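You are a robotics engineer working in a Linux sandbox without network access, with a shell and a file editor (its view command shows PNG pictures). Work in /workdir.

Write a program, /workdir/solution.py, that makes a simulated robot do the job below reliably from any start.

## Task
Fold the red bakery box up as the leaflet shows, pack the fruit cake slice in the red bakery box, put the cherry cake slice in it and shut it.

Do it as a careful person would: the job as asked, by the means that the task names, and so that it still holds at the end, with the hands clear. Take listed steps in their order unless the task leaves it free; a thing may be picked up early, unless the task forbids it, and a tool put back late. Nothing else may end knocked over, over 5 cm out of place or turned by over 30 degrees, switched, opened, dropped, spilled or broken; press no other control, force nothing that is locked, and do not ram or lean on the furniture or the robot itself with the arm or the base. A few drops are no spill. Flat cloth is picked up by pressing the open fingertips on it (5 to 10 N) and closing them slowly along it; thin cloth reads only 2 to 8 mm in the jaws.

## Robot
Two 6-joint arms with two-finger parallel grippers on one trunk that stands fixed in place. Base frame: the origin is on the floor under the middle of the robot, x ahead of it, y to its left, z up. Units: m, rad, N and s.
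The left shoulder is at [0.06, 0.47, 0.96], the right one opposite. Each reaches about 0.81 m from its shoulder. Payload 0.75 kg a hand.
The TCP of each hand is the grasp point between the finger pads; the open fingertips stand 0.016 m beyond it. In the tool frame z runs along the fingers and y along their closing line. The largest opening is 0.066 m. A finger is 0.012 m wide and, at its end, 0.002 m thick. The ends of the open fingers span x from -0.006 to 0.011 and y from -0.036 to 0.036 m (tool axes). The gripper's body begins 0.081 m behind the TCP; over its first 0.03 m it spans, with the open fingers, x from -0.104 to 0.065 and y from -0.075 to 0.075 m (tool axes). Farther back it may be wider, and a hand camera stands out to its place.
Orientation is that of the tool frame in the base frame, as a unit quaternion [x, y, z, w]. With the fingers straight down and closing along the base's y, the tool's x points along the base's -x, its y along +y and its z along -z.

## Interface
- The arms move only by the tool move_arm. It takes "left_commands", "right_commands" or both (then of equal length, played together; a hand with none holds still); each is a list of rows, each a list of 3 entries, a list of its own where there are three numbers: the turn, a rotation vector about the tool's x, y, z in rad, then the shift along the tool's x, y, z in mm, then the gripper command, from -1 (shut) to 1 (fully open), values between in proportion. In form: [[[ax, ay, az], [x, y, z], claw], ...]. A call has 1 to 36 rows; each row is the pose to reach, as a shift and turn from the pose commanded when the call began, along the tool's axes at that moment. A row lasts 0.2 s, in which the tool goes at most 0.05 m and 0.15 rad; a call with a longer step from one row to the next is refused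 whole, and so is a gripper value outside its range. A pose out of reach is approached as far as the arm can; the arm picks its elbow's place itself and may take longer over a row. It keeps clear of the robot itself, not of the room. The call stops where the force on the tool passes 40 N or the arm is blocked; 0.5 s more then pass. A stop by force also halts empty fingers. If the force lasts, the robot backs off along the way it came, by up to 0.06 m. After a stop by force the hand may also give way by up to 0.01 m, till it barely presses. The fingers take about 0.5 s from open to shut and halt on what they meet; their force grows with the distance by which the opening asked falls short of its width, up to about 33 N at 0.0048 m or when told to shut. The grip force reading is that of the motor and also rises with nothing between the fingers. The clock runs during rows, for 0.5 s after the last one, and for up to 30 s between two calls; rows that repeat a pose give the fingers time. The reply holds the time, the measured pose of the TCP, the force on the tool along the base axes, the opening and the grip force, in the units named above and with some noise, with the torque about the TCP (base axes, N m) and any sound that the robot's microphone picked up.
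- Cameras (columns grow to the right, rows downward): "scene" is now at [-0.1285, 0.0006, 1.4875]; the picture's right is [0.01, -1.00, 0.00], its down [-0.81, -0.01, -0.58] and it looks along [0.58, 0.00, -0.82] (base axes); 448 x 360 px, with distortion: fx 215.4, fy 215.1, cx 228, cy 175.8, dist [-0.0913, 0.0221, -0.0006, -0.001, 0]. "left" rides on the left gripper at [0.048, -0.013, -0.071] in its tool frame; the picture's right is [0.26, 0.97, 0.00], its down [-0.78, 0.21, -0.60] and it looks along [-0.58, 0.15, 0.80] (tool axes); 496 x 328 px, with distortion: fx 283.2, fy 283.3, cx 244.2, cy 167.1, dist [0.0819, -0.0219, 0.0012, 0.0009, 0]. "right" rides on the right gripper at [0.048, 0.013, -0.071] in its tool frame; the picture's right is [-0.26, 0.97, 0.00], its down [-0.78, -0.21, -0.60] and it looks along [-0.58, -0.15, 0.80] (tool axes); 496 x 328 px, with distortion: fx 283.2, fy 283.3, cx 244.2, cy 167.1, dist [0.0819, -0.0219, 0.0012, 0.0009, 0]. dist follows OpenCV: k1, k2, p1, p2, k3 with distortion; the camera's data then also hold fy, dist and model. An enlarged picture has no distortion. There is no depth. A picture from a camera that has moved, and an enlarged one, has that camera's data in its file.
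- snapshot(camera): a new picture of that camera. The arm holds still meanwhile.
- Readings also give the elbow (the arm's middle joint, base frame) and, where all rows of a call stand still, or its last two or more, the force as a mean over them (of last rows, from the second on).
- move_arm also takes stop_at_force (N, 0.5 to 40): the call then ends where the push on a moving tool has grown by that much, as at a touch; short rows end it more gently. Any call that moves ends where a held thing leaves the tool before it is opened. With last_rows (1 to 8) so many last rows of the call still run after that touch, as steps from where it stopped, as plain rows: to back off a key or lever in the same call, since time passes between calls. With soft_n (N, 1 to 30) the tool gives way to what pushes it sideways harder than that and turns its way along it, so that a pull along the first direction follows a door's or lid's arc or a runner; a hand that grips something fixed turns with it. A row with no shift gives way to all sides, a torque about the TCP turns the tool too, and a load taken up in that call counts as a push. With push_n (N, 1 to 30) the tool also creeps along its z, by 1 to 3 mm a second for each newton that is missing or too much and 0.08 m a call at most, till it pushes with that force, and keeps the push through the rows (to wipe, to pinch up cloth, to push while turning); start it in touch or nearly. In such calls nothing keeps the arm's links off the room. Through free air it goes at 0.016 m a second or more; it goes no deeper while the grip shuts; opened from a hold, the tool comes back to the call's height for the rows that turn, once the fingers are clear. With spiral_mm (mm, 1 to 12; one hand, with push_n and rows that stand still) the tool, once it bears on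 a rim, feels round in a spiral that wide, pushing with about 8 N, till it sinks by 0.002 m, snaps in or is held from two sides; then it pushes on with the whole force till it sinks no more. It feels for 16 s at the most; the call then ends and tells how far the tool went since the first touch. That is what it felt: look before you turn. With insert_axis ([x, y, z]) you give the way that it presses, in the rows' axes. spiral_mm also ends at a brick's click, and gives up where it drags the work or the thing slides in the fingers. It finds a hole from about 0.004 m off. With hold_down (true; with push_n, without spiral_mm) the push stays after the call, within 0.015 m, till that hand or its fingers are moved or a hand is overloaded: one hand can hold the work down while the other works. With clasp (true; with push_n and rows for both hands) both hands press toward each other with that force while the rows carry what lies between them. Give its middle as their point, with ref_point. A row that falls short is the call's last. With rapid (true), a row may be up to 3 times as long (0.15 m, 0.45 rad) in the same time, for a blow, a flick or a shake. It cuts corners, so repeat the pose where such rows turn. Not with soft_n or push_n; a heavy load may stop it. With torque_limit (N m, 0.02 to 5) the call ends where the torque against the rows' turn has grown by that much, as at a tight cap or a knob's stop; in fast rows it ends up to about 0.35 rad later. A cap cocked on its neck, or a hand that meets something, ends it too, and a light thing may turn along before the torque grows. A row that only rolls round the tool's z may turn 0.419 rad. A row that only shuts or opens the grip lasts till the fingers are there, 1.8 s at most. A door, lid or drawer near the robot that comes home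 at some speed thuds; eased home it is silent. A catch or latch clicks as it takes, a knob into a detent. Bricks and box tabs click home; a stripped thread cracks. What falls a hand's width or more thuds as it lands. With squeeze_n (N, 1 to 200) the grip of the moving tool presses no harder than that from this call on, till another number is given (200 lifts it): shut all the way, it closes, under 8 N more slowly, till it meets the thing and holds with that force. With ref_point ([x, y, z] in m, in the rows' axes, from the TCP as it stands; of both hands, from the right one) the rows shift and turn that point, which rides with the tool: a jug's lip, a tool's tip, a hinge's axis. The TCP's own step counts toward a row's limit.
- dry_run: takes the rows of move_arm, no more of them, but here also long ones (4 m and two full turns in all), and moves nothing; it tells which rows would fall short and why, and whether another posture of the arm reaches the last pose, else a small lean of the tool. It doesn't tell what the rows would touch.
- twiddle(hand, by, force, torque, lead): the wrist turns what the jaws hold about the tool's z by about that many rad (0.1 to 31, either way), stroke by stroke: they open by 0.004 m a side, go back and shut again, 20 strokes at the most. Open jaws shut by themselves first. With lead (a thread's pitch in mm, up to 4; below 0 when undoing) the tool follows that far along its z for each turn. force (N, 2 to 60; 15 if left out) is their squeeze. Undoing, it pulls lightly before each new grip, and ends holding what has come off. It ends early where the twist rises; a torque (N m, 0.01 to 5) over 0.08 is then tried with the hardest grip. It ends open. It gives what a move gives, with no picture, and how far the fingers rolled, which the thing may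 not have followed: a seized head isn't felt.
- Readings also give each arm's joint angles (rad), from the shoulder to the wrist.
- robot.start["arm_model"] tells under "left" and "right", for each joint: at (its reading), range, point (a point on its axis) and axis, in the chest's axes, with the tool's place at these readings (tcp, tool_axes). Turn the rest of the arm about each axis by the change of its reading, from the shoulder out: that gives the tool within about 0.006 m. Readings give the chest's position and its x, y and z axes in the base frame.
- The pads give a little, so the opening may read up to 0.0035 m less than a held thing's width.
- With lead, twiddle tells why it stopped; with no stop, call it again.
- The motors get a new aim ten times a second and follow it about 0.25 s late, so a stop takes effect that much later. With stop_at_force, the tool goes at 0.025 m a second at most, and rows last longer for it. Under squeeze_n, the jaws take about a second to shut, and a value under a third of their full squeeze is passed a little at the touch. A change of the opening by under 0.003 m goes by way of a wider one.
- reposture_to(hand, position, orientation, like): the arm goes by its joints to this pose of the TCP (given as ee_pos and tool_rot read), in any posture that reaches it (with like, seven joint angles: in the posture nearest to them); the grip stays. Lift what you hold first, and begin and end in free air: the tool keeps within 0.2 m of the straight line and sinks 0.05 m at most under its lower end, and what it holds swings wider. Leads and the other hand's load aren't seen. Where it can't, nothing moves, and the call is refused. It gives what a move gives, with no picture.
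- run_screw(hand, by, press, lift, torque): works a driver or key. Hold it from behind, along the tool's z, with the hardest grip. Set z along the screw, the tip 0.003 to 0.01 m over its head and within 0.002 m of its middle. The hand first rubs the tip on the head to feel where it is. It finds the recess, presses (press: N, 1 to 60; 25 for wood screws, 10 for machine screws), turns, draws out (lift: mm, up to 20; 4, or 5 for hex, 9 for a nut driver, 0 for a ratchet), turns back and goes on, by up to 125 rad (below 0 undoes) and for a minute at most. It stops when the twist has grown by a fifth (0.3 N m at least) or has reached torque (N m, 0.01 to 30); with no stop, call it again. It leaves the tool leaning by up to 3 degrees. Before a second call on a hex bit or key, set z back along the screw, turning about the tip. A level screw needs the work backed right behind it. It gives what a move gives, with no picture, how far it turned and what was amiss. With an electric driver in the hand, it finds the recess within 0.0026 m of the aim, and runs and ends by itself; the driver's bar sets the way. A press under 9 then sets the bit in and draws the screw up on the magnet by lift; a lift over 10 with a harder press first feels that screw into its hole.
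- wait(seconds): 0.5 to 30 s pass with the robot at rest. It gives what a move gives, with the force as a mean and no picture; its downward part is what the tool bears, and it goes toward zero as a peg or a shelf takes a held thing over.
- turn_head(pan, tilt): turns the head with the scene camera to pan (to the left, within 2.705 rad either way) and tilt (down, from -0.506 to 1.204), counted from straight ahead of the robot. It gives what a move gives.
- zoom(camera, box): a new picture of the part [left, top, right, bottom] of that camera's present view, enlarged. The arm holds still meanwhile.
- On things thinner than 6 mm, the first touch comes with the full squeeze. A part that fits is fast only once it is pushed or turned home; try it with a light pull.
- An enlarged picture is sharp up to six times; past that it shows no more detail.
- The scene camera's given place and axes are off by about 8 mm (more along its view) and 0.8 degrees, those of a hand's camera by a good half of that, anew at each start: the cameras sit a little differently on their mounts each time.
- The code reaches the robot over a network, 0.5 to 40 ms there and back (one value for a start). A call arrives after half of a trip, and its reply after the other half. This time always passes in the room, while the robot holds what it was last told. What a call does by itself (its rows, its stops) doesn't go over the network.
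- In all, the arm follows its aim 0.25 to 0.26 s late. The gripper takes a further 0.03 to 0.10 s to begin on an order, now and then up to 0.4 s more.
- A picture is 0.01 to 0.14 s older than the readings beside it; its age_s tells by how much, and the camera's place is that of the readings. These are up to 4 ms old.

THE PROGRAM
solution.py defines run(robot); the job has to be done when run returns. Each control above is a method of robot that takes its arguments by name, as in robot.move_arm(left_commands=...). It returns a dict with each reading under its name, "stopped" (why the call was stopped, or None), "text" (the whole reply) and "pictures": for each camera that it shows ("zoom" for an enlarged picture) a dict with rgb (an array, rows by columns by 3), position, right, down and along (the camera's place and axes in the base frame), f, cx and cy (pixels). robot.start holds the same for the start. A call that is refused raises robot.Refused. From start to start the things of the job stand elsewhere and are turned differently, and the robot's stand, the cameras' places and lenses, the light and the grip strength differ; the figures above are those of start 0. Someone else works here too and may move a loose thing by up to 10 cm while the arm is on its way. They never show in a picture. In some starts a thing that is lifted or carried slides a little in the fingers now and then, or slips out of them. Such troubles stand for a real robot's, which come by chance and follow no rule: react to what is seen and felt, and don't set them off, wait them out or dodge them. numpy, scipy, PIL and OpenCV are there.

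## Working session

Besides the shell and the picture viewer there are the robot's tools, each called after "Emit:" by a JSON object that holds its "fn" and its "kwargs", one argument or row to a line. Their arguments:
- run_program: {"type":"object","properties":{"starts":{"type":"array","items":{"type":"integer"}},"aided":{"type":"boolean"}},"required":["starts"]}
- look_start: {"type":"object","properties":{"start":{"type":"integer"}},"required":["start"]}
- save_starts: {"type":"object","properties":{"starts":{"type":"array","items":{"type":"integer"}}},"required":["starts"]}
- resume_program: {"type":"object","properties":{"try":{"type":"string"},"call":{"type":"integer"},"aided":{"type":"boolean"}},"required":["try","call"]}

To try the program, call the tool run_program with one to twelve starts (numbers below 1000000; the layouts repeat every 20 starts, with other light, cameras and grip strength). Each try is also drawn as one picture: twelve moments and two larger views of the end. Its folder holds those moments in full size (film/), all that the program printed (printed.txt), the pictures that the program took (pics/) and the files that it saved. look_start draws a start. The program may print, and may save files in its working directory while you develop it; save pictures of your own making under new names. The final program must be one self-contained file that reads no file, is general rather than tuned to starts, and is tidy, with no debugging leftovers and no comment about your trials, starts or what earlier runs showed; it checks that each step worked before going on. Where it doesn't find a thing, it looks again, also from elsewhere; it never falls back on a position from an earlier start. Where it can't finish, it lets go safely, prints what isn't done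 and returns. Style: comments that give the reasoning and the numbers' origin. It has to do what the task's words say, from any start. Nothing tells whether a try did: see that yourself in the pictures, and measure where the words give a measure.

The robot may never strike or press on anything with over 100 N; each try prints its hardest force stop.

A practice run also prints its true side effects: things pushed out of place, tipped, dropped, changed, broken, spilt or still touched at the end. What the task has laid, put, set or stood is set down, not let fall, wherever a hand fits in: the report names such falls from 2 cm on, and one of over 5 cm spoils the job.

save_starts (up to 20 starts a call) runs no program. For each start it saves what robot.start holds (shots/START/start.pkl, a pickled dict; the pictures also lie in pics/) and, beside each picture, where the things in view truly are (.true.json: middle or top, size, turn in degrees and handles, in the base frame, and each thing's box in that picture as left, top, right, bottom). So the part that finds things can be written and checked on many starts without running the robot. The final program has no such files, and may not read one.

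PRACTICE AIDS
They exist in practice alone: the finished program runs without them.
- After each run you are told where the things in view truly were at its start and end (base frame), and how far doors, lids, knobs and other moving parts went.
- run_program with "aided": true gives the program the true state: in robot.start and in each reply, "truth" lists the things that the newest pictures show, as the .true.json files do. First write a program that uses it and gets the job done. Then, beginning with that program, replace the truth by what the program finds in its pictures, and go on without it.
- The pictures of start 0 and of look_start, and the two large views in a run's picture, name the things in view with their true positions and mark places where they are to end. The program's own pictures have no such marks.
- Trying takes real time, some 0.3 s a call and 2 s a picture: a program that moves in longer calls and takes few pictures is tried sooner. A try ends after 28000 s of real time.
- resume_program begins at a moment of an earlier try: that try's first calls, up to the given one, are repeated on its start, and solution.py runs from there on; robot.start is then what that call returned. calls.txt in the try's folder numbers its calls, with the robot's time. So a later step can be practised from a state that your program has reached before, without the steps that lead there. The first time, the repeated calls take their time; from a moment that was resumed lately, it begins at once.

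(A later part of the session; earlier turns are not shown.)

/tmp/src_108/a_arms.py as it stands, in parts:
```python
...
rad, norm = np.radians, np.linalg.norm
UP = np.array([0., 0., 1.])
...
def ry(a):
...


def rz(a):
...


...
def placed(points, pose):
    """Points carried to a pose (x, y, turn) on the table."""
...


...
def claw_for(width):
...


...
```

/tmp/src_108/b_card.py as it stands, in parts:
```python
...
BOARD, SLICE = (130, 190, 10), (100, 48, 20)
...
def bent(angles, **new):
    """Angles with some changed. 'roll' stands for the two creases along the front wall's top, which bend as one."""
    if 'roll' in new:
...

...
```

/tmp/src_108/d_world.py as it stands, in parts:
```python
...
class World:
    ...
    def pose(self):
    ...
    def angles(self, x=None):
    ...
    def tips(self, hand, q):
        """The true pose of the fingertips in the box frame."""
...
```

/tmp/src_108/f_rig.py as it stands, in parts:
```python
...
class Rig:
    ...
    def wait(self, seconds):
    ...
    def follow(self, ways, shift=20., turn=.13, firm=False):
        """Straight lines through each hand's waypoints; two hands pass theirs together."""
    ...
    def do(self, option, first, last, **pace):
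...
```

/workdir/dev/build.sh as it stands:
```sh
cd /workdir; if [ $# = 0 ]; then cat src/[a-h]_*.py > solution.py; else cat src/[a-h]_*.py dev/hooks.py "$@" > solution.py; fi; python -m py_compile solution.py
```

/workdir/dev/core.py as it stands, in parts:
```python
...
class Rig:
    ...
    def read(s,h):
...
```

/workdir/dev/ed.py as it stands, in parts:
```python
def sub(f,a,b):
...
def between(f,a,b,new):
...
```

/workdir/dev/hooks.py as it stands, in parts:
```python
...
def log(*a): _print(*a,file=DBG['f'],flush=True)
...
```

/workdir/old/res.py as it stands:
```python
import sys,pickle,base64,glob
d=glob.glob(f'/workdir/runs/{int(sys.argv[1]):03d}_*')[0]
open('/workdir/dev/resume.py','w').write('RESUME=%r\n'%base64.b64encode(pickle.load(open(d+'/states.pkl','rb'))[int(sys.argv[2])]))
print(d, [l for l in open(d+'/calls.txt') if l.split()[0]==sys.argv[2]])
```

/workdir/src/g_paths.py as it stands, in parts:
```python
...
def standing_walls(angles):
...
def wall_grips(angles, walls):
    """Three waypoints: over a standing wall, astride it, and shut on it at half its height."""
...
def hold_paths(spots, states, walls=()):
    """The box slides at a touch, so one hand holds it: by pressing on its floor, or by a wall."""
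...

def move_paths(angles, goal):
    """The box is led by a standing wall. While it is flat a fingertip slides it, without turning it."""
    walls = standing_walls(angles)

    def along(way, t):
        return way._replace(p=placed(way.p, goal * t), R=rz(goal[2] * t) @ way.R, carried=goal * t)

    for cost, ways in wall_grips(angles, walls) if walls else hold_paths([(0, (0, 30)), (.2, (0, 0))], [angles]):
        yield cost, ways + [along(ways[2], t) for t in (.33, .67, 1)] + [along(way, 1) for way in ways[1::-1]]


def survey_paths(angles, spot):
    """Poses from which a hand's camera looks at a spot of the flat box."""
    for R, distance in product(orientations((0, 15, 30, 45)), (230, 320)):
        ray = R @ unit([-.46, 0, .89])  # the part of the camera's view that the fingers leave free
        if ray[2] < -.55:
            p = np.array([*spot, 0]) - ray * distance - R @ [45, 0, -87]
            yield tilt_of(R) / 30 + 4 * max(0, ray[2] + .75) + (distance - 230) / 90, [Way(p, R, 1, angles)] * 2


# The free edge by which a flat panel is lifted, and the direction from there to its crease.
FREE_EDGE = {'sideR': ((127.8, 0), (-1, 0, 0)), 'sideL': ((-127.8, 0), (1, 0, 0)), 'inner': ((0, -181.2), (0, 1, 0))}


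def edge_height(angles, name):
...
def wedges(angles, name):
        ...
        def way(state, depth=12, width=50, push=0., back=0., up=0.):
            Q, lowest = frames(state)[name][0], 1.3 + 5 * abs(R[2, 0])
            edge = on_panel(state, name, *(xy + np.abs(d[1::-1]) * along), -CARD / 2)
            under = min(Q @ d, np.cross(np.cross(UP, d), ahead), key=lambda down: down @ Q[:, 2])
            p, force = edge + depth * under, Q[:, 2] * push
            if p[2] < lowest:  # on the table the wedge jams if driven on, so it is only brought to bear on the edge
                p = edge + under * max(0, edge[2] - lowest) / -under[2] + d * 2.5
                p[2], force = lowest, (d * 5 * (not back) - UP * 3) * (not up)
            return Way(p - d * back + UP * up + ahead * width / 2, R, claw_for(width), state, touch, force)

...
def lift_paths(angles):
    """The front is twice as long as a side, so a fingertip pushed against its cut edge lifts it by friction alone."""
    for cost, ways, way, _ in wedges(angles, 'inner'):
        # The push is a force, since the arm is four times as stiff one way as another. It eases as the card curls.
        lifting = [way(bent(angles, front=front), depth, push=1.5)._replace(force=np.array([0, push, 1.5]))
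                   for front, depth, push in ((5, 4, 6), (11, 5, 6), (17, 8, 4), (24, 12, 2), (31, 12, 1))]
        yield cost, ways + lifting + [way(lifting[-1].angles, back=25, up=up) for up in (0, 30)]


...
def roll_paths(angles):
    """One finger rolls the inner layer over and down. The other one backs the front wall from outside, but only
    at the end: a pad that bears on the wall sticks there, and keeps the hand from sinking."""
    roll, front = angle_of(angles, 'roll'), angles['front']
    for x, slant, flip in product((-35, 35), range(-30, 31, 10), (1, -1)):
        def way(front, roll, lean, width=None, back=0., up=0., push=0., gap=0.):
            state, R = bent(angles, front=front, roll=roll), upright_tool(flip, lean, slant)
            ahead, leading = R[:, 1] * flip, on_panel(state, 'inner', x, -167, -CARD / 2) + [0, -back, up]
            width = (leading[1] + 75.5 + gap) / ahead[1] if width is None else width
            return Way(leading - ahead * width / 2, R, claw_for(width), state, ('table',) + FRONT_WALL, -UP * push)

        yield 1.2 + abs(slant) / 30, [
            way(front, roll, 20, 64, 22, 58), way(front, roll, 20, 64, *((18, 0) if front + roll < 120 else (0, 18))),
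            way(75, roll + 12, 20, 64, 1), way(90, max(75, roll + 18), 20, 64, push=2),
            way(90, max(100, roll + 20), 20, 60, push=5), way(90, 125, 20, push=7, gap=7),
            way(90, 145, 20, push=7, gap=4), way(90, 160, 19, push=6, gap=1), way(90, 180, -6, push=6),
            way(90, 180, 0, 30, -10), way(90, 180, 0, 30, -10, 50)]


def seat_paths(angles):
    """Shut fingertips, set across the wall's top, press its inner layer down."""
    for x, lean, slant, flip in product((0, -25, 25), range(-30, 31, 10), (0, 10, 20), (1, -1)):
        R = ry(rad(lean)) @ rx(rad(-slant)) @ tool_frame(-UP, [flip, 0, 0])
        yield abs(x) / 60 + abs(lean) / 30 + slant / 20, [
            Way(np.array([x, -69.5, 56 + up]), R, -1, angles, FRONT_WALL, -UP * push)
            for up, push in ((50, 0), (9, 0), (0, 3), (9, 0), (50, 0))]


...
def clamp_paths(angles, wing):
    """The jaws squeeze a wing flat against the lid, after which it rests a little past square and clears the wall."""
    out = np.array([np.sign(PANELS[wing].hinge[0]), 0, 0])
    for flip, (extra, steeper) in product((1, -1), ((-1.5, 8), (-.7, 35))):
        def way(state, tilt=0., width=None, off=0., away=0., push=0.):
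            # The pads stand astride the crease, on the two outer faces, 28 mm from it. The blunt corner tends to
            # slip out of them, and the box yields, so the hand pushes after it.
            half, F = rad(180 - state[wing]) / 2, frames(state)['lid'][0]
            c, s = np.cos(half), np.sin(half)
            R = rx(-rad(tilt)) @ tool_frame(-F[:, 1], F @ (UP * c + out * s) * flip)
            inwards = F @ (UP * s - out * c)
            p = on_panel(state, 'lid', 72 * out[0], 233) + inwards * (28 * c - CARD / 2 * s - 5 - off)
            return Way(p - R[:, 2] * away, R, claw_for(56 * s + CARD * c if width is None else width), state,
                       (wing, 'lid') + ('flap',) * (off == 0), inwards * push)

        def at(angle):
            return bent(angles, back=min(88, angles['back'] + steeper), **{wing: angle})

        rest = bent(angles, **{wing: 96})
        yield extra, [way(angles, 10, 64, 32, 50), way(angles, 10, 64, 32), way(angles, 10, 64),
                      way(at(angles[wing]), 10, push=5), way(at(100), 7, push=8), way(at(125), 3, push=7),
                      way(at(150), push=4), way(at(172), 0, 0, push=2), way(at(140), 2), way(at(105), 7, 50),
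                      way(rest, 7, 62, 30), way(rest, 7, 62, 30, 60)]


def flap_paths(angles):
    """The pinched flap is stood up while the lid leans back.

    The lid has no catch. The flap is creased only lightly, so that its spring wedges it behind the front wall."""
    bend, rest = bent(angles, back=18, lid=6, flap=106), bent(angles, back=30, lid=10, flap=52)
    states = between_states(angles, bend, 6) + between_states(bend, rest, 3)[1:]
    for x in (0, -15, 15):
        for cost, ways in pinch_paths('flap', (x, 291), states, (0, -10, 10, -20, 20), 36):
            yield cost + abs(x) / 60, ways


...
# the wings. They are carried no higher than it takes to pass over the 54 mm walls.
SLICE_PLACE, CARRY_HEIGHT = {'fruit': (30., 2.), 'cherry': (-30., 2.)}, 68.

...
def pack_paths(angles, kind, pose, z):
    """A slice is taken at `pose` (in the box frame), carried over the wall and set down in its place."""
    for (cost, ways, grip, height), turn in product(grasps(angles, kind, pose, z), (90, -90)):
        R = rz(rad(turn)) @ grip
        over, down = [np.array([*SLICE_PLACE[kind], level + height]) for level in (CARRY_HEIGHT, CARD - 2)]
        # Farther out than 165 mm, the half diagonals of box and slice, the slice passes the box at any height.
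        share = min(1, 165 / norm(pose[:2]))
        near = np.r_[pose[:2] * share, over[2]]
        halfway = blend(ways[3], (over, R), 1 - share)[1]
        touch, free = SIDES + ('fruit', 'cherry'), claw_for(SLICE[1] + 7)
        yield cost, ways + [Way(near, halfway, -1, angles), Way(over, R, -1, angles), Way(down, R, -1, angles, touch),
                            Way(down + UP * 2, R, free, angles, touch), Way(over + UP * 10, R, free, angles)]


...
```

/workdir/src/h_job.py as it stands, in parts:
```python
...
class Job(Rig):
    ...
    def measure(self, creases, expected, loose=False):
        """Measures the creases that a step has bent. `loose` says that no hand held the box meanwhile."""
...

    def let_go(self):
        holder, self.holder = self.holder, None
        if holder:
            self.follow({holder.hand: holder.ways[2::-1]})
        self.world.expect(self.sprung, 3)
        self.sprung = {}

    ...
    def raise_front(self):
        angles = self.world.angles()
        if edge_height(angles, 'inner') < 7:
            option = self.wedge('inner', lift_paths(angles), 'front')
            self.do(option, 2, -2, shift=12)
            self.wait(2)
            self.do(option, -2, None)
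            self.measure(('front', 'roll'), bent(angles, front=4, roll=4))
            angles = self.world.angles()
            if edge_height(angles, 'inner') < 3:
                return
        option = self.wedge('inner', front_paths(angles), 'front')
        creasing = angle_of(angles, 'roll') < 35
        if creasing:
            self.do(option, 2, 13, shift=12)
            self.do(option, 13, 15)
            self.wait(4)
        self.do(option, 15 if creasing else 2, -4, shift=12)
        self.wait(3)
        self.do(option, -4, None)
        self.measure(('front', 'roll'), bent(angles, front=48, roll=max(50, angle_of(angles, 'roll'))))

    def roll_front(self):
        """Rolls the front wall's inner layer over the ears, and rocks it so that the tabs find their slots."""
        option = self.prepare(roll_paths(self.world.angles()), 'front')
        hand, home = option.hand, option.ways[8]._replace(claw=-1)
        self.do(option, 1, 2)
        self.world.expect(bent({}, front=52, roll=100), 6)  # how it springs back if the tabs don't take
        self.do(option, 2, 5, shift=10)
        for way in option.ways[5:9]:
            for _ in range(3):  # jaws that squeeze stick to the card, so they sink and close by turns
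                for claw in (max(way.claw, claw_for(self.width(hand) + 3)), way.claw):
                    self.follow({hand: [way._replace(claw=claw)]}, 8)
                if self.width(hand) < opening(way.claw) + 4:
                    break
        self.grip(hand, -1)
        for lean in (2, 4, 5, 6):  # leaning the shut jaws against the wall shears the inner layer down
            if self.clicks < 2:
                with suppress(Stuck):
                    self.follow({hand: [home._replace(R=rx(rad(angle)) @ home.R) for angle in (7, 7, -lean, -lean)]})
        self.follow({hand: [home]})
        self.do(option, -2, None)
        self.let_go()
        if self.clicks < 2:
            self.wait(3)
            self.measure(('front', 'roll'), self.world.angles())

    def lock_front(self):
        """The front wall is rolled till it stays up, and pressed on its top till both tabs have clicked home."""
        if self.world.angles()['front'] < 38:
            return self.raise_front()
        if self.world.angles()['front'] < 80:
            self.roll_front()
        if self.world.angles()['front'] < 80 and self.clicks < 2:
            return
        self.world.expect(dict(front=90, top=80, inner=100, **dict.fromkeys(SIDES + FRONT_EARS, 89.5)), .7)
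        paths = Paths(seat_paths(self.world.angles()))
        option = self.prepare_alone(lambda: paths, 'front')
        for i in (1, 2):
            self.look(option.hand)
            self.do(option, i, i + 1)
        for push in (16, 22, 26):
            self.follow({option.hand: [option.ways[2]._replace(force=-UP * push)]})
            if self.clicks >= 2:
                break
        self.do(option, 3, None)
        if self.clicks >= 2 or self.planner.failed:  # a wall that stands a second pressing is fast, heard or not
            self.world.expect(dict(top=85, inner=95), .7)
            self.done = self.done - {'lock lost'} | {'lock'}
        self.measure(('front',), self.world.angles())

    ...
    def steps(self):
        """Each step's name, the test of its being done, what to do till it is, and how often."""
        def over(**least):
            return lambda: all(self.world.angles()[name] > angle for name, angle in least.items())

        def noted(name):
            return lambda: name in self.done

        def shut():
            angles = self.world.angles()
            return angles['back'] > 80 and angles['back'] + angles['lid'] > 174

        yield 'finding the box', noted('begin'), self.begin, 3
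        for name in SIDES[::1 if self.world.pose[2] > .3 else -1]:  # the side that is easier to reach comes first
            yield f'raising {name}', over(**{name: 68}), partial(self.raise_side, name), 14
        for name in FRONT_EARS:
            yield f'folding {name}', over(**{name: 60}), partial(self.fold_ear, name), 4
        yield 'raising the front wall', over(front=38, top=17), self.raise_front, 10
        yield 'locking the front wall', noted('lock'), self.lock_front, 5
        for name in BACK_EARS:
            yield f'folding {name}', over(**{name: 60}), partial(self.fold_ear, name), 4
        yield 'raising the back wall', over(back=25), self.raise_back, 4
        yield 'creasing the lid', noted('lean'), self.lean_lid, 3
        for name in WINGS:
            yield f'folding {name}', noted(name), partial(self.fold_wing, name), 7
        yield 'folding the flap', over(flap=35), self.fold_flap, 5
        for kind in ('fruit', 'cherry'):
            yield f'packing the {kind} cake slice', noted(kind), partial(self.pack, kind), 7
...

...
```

```bash
cd /workdir; rm -rf /tmp/src_109; cp -r src /tmp/src_109; cat > /tmp/ed1.py <<'EOF'
exec(open('/workdir/dev/ed.py').read())
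# 1 slices
sub('g',"""        R = rz(rad(turn)) @ grip
        over, down""","""        # The fingers thicken upwards, so they lean away from the side wall and open only a little.
        R = ry(-rad(6) * np.sign(SLICE_PLACE[kind][0])) @ rz(rad(turn)) @ grip
        over, down""")
sub('g',"claw_for(SLICE[1] + 7)","claw_for(SLICE[1] + 4)")
sub('g',"{'fruit': (30., 2.), 'cherry': (-30., 2.)}, 68.","{'fruit': (30., 2.), 'cherry': (-30., 2.)}, 70.")
# 2 lift
between('g',"        # The push is a force, since","        yield cost, ways + lifting","""        # The push is a force, since the arm is four times as stiff one way as another. A harder one curls the card.
        lifting = [way(bent(angles, front=front), depth)._replace(force=np.array([0, push, 2]))
                   for front, depth, push in ((5, 2, 5), (12, 3, 5), (21, 4, 3), (32, 4, 2))]
""")
sub('h',"""    def let_go(self):""","""    def butt(self, hand, way, d):
        \"\"\"Slides a fingertip over the table in small steps till an edge halts it; gives how far on that was.\"\"\"
        reached = []
        for ahead in range(-8, 9, 2):
            self.follow({hand: [way._replace(p=way.p + d * ahead, force=-UP * 4)]})
            reached.append((self.tips(hand)[0] - way.p) @ d)
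            if ahead > -6 and reached[-1] - reached[-2] < .7:
                break
        DEBUG_BUTT
        return reached[-1]

    def let_go(self):""".replace("DEBUG_BUTT","log('butt', np.array(reached), self.tips(hand)[0][2].round(1), way.p[2].round(1))"))
sub('h',"""            self.do(option, 2, -2, shift=12)
            self.wait(2)
            self.do(option, -2, None)
            self.measure(('front', 'roll'), bent(angles, front=4, roll=4))
""","""            d = np.array(FREE_EDGE['inner'][1])
            self.do(option, 2, 3)
            error = self.butt(option.hand, option.ways[3], d) + WEDGE_BITE
            self.follow({option.hand: [way._replace(p=way.p + d * error) for way in option.ways[3:-2]]}, 12)
            self.wait(2)
            self.do(option, -2, None)
            self.measure(('front', 'roll'), bent(angles, front=5, roll=4))
""")
sub('g',"/ -under[2] + d * 2.5","/ -under[2] + d * WEDGE_BITE")
sub('g',"""'inner': ((0, -181.2), (0, 1, 0))}
""","""'inner': ((0, -181.2), (0, 1, 0))}
WEDGE_BITE = 2.5  # how far a fingertip on the table is aimed beyond such an edge, to be sure of reaching it
""")
# 3 lock
between('g',"        yield 1.2 + abs(slant) / 30, [\n            way(front, roll, 20, 64, 22, 58)","def seat_paths","""        leaving = [way(90, 180, 0, 30, -10), way(90, 180, 0, 30, -10, 50)]
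        rolling = leaving[::-1] if front >= 80 else [  # a wall that stands already is only taken hold of
            way(front, roll, 20, 64, 22, 58), way(front, roll, 20, 64, *((18, 0) if front + roll < 120 else (0, 18))),
            way(75, roll + 12, 20, 64, 1), way(90, max(75, roll + 18), 20, 64, push=2),
            way(90, max(100, roll + 20), 20, 60, push=5), way(90, 125, 20, push=7, gap=7),
            way(90, 145, 20, push=7, gap=4), way(90, 160, 19, push=6, gap=1)]
        yield 1.2 + abs(slant) / 30, rolling + [way(90, 180, -6, push=6)] + leaving


""")
sub('h',"hand, home = option.hand, option.ways[8]._replace(claw=-1)","hand, rolling, home = option.hand, option.ways[2:-2], option.ways[-3]._replace(claw=-1)")
sub('h',"""        self.do(option, 2, 5, shift=10)
        for way in option.ways[5:9]:""","""        self.follow({hand: rolling[:-4]}, 10)
        for way in rolling[-4:]:""")
sub('h',"""        if self.world.angles()['front'] < 80:
            self.roll_front()
""","""        if self.world.angles()['front'] < 80 or self.clicks < 2:
            self.roll_front()
""")
sub('h',"if self.clicks >= 2 or self.planner.failed:  # a wall that stands a second pressing is fast, heard or not","if self.clicks >= 2 or len(self.planner.failed) > 2:  # a wall that stands so much is fast, heard or not")
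sub('h',"noted('lock'), self.lock_front, 5","noted('lock'), self.lock_front, 7")
# 4 clamp
between('g',"def move_paths(angles, goal):","def survey_paths",'''def led(way, pose):
    """A waypoint for the box when that has been carried along to a pose."""
    return way._replace(p=placed(way.p, pose), R=rz(pose[2]) @ way.R, carried=pose)


def move_paths(angles, goal):
    """The box is led by a standing wall. While it is flat a fingertip slides it, without turning it."""
    walls = standing_walls(angles)
    for cost, ways in wall_grips(angles, walls) if walls else hold_paths([(0, (0, 30)), (.2, (0, 0))], [angles]):
        yield cost, ways + [led(ways[2], goal * t) for t in (.33, .67, 1)] + [led(way, goal) for way in ways[1::-1]]


''')
sub('g',"""            # The pads stand astride the crease, on the two outer faces, 28 mm from it. The blunt corner tends to
            # slip out of them, and the box yields, so the hand pushes after it.
""","""            # The pads stand astride the crease, on the two outer faces, 28 mm from it. The blunt corner tends to
            # slip out of them, so the hand pushes after it.
""")
sub('g',"('flap',) * (off == 0), inwards * push)","('flap',) * (off == 0), -out * push)")
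between('g',"        rest = bent(angles, **{wing: 96})","def flap_paths",'''        rest = bent(angles, **{wing: 96})
        ways = [way(angles, 10, 64, 32, 50), way(angles, 10, 64, 32), way(angles, 10, 64),
                way(at(angles[wing]), 10, push=4), way(at(100), 7, push=8), way(at(125), 3, push=7),
                way(at(150), push=4), way(at(172), 0, 0), way(at(140), 2), way(at(105), 7, 50),
                way(rest, 7, 62, 30), way(rest, 7, 62, 30, 60)]
        # Under that push the box turns by some 4 degrees about the hand that holds its front wall.
        turns = rad(4) * out[0] * np.array([0, 0, 0, .3, 1, 1, 1, .8, .5, .2, 0, 0])
        yield extra, [led(way, turn * np.array([-71, 0, 1])) for way, turn in zip(ways, turns)]


''')
EOF
python /tmp/ed1.py && grep -n "def placed" -A4 src/*.py && sh dev/build.sh dev/e_call.py && awk 'length>120' src/*.py; cat dev/res.py; cat dev/cost.py
```

```text
src/a_arms.py:106:def placed(points, pose):
src/a_arms.py-107-    """Points carried to a pose (x, y, turn) on the table."""
src/a_arms.py-108-    return points @ rz(pose[2]).T + [pose[0], pose[1], 0]
src/a_arms.py-109-
src/a_arms.py-110-
# usage: res.py RUN CALL [RUN CALL ...]   (the blob is chosen by the robot's time)
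import sys,pickle,base64,glob
R={}
for run,call in zip(sys.argv[1::2],sys.argv[2::2]):
    d=glob.glob('/workdir/runs/'+run+'*')[0]; t=[float(l.split()[1]) for l in open(d+'/calls.txt') if l.split()[0]==call][0]
    R[t]=base64.b64encode(pickle.load(open(d+'/states.pkl','rb'))[int(call)]); print(d,call,t)
open('/workdir/dev/resume.py','w').write('RESUME=%r\n'%R)
exec(open('/workdir/dev/pl.py').read())
class Out(Exception): pass
def cost(run,call,action):
    s=state(run,call); s.holder=None
    def arrange(choose,*a):
        try: c,o=choose(); print(run,call,round(c,2),*map(describe,o if isinstance(o,tuple) else [o]),why(s,o[0] if isinstance(o,tuple) else o))
        except Stuck as e: print(run,call,e)
        raise Out
    s.arrange=arrange
    try: action(s)
    except Out: pass
```

```bash
cd /workdir; diff -r /tmp/src_109 src | head -170; ls runs | tail -3
```

```text
diff -r /tmp/src_109/g_paths.py src/g_paths.py
55a56,60
> def led(way, pose):
>     """A waypoint for the box when that has been carried along to a pose."""
>     return way._replace(p=placed(way.p, pose), R=rz(pose[2]) @ way.R, carried=pose)
> 
> 
59,62d63
< 
<     def along(way, t):
<         return way._replace(p=placed(way.p, goal * t), R=rz(goal[2] * t) @ way.R, carried=goal * t)
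< 
64c65
<         yield cost, ways + [along(ways[2], t) for t in (.33, .67, 1)] + [along(way, 1) for way in ways[1::-1]]
---
>         yield cost, ways + [led(ways[2], goal * t) for t in (.33, .67, 1)] + [led(way, goal) for way in ways[1::-1]]
77a79
> WEDGE_BITE = 2.5  # how far a fingertip on the table is aimed beyond such an edge, to be sure of reaching it
124c126
<                 p = edge + under * max(0, edge[2] - lowest) / -under[2] + d * 2.5
---
>                 p = edge + under * max(0, edge[2] - lowest) / -under[2] + d * WEDGE_BITE
144,146c146,148
<         # The push is a force, since the arm is four times as stiff one way as another. It eases as the card curls.
<         lifting = [way(bent(angles, front=front), depth, push=1.5)._replace(force=np.array([0, push, 1.5]))
<                    for front, depth, push in ((5, 4, 6), (11, 5, 6), (17, 8, 4), (24, 12, 2), (31, 12, 1))]
---
>         # The push is a force, since the arm is four times as stiff one way as another. A harder one curls the card.
>         lifting = [way(bent(angles, front=front), depth)._replace(force=np.array([0, push, 2]))
>                    for front, depth, push in ((5, 2, 5), (12, 3, 5), (21, 4, 3), (32, 4, 2))]
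206c208,209
<         yield 1.2 + abs(slant) / 30, [
---
>         leaving = [way(90, 180, 0, 30, -10), way(90, 180, 0, 30, -10, 50)]
>         rolling = leaving[::-1] if front >= 80 else [  # a wall that stands already is only taken hold of
210,211c213,214
<             way(90, 145, 20, push=7, gap=4), way(90, 160, 19, push=6, gap=1), way(90, 180, -6, push=6),
<             way(90, 180, 0, 30, -10), way(90, 180, 0, 30, -10, 50)]
---
>             way(90, 145, 20, push=7, gap=4), way(90, 160, 19, push=6, gap=1)]
>         yield 1.2 + abs(slant) / 30, rolling + [way(90, 180, -6, push=6)] + leaving
278c281
<             # slip out of them, and the box yields, so the hand pushes after it.
---
>             # slip out of them, so the hand pushes after it.
285c288
<                        (wing, 'lid') + ('flap',) * (off == 0), inwards * push)
---
>                        (wing, 'lid') + ('flap',) * (off == 0), -out * push)
291,294c294,300
<         yield extra, [way(angles, 10, 64, 32, 50), way(angles, 10, 64, 32), way(angles, 10, 64),
<                       way(at(angles[wing]), 10, push=5), way(at(100), 7, push=8), way(at(125), 3, push=7),
<                       way(at(150), push=4), way(at(172), 0, 0, push=2), way(at(140), 2), way(at(105), 7, 50),
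<                       way(rest, 7, 62, 30), way(rest, 7, 62, 30, 60)]
---
>         ways = [way(angles, 10, 64, 32, 50), way(angles, 10, 64, 32), way(angles, 10, 64),
>                 way(at(angles[wing]), 10, push=4), way(at(100), 7, push=8), way(at(125), 3, push=7),
>                 way(at(150), push=4), way(at(172), 0, 0), way(at(140), 2), way(at(105), 7, 50),
>                 way(rest, 7, 62, 30), way(rest, 7, 62, 30, 60)]
>         # Under that push the box turns by some 4 degrees about the hand that holds its front wall.
>         turns = rad(4) * out[0] * np.array([0, 0, 0, .3, 1, 1, 1, .8, .5, .2, 0, 0])
>         yield extra, [led(way, turn * np.array([-71, 0, 1])) for way, turn in zip(ways, turns)]
310c316
< SLICE_PLACE, CARRY_HEIGHT = {'fruit': (30., 2.), 'cherry': (-30., 2.)}, 68.
---
> SLICE_PLACE, CARRY_HEIGHT = {'fruit': (30., 2.), 'cherry': (-30., 2.)}, 70.
326c332,333
<         R = rz(rad(turn)) @ grip
---
>         # The fingers thicken upwards, so they lean away from the side wall and open only a little.
>         R = ry(-rad(6) * np.sign(SLICE_PLACE[kind][0])) @ rz(rad(turn)) @ grip
332c339
<         touch, free = SIDES + ('fruit', 'cherry'), claw_for(SLICE[1] + 7)
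---
>         touch, free = SIDES + ('fruit', 'cherry'), claw_for(SLICE[1] + 4)
diff -r /tmp/src_109/h_job.py src/h_job.py
205a206,216
>     def butt(self, hand, way, d):
>         """Slides a fingertip over the table in small steps till an edge halts it; gives how far on that was."""
>         reached = []
>         for ahead in range(-8, 9, 2):
>             self.follow({hand: [way._replace(p=way.p + d * ahead, force=-UP * 4)]})
>             reached.append((self.tips(hand)[0] - way.p) @ d)
>             if ahead > -6 and reached[-1] - reached[-2] < .7:
>                 break
>         log('butt', np.array(reached), self.tips(hand)[0][2].round(1), way.p[2].round(1))
>         return reached[-1]
> 
416c427,430
<             self.do(option, 2, -2, shift=12)
---
>             d = np.array(FREE_EDGE['inner'][1])
>             self.do(option, 2, 3)
>             error = self.butt(option.hand, option.ways[3], d) + WEDGE_BITE
>             self.follow({option.hand: [way._replace(p=way.p + d * error) for way in option.ways[3:-2]]}, 12)
419c433
<             self.measure(('front', 'roll'), bent(angles, front=4, roll=4))
---
>             self.measure(('front', 'roll'), bent(angles, front=5, roll=4))
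437c451
<         hand, home = option.hand, option.ways[8]._replace(claw=-1)
---
>         hand, rolling, home = option.hand, option.ways[2:-2], option.ways[-3]._replace(claw=-1)
440,441c454,455
<         self.do(option, 2, 5, shift=10)
<         for way in option.ways[5:9]:
---
>         self.follow({hand: rolling[:-4]}, 10)
>         for way in rolling[-4:]:
463c477
<         if self.world.angles()['front'] < 80:
---
>         if self.world.angles()['front'] < 80 or self.clicks < 2:
478c492
<         if self.clicks >= 2 or self.planner.failed:  # a wall that stands a second pressing is fast, heard or not
---
>         if self.clicks >= 2 or len(self.planner.failed) > 2:  # a wall that stands so much is fast, heard or not
710c724
<         yield 'locking the front wall', noted('lock'), self.lock_front, 5
---
>         yield 'locking the front wall', noted('lock'), self.lock_front, 7
109_start92
109_start93
109_start95
```

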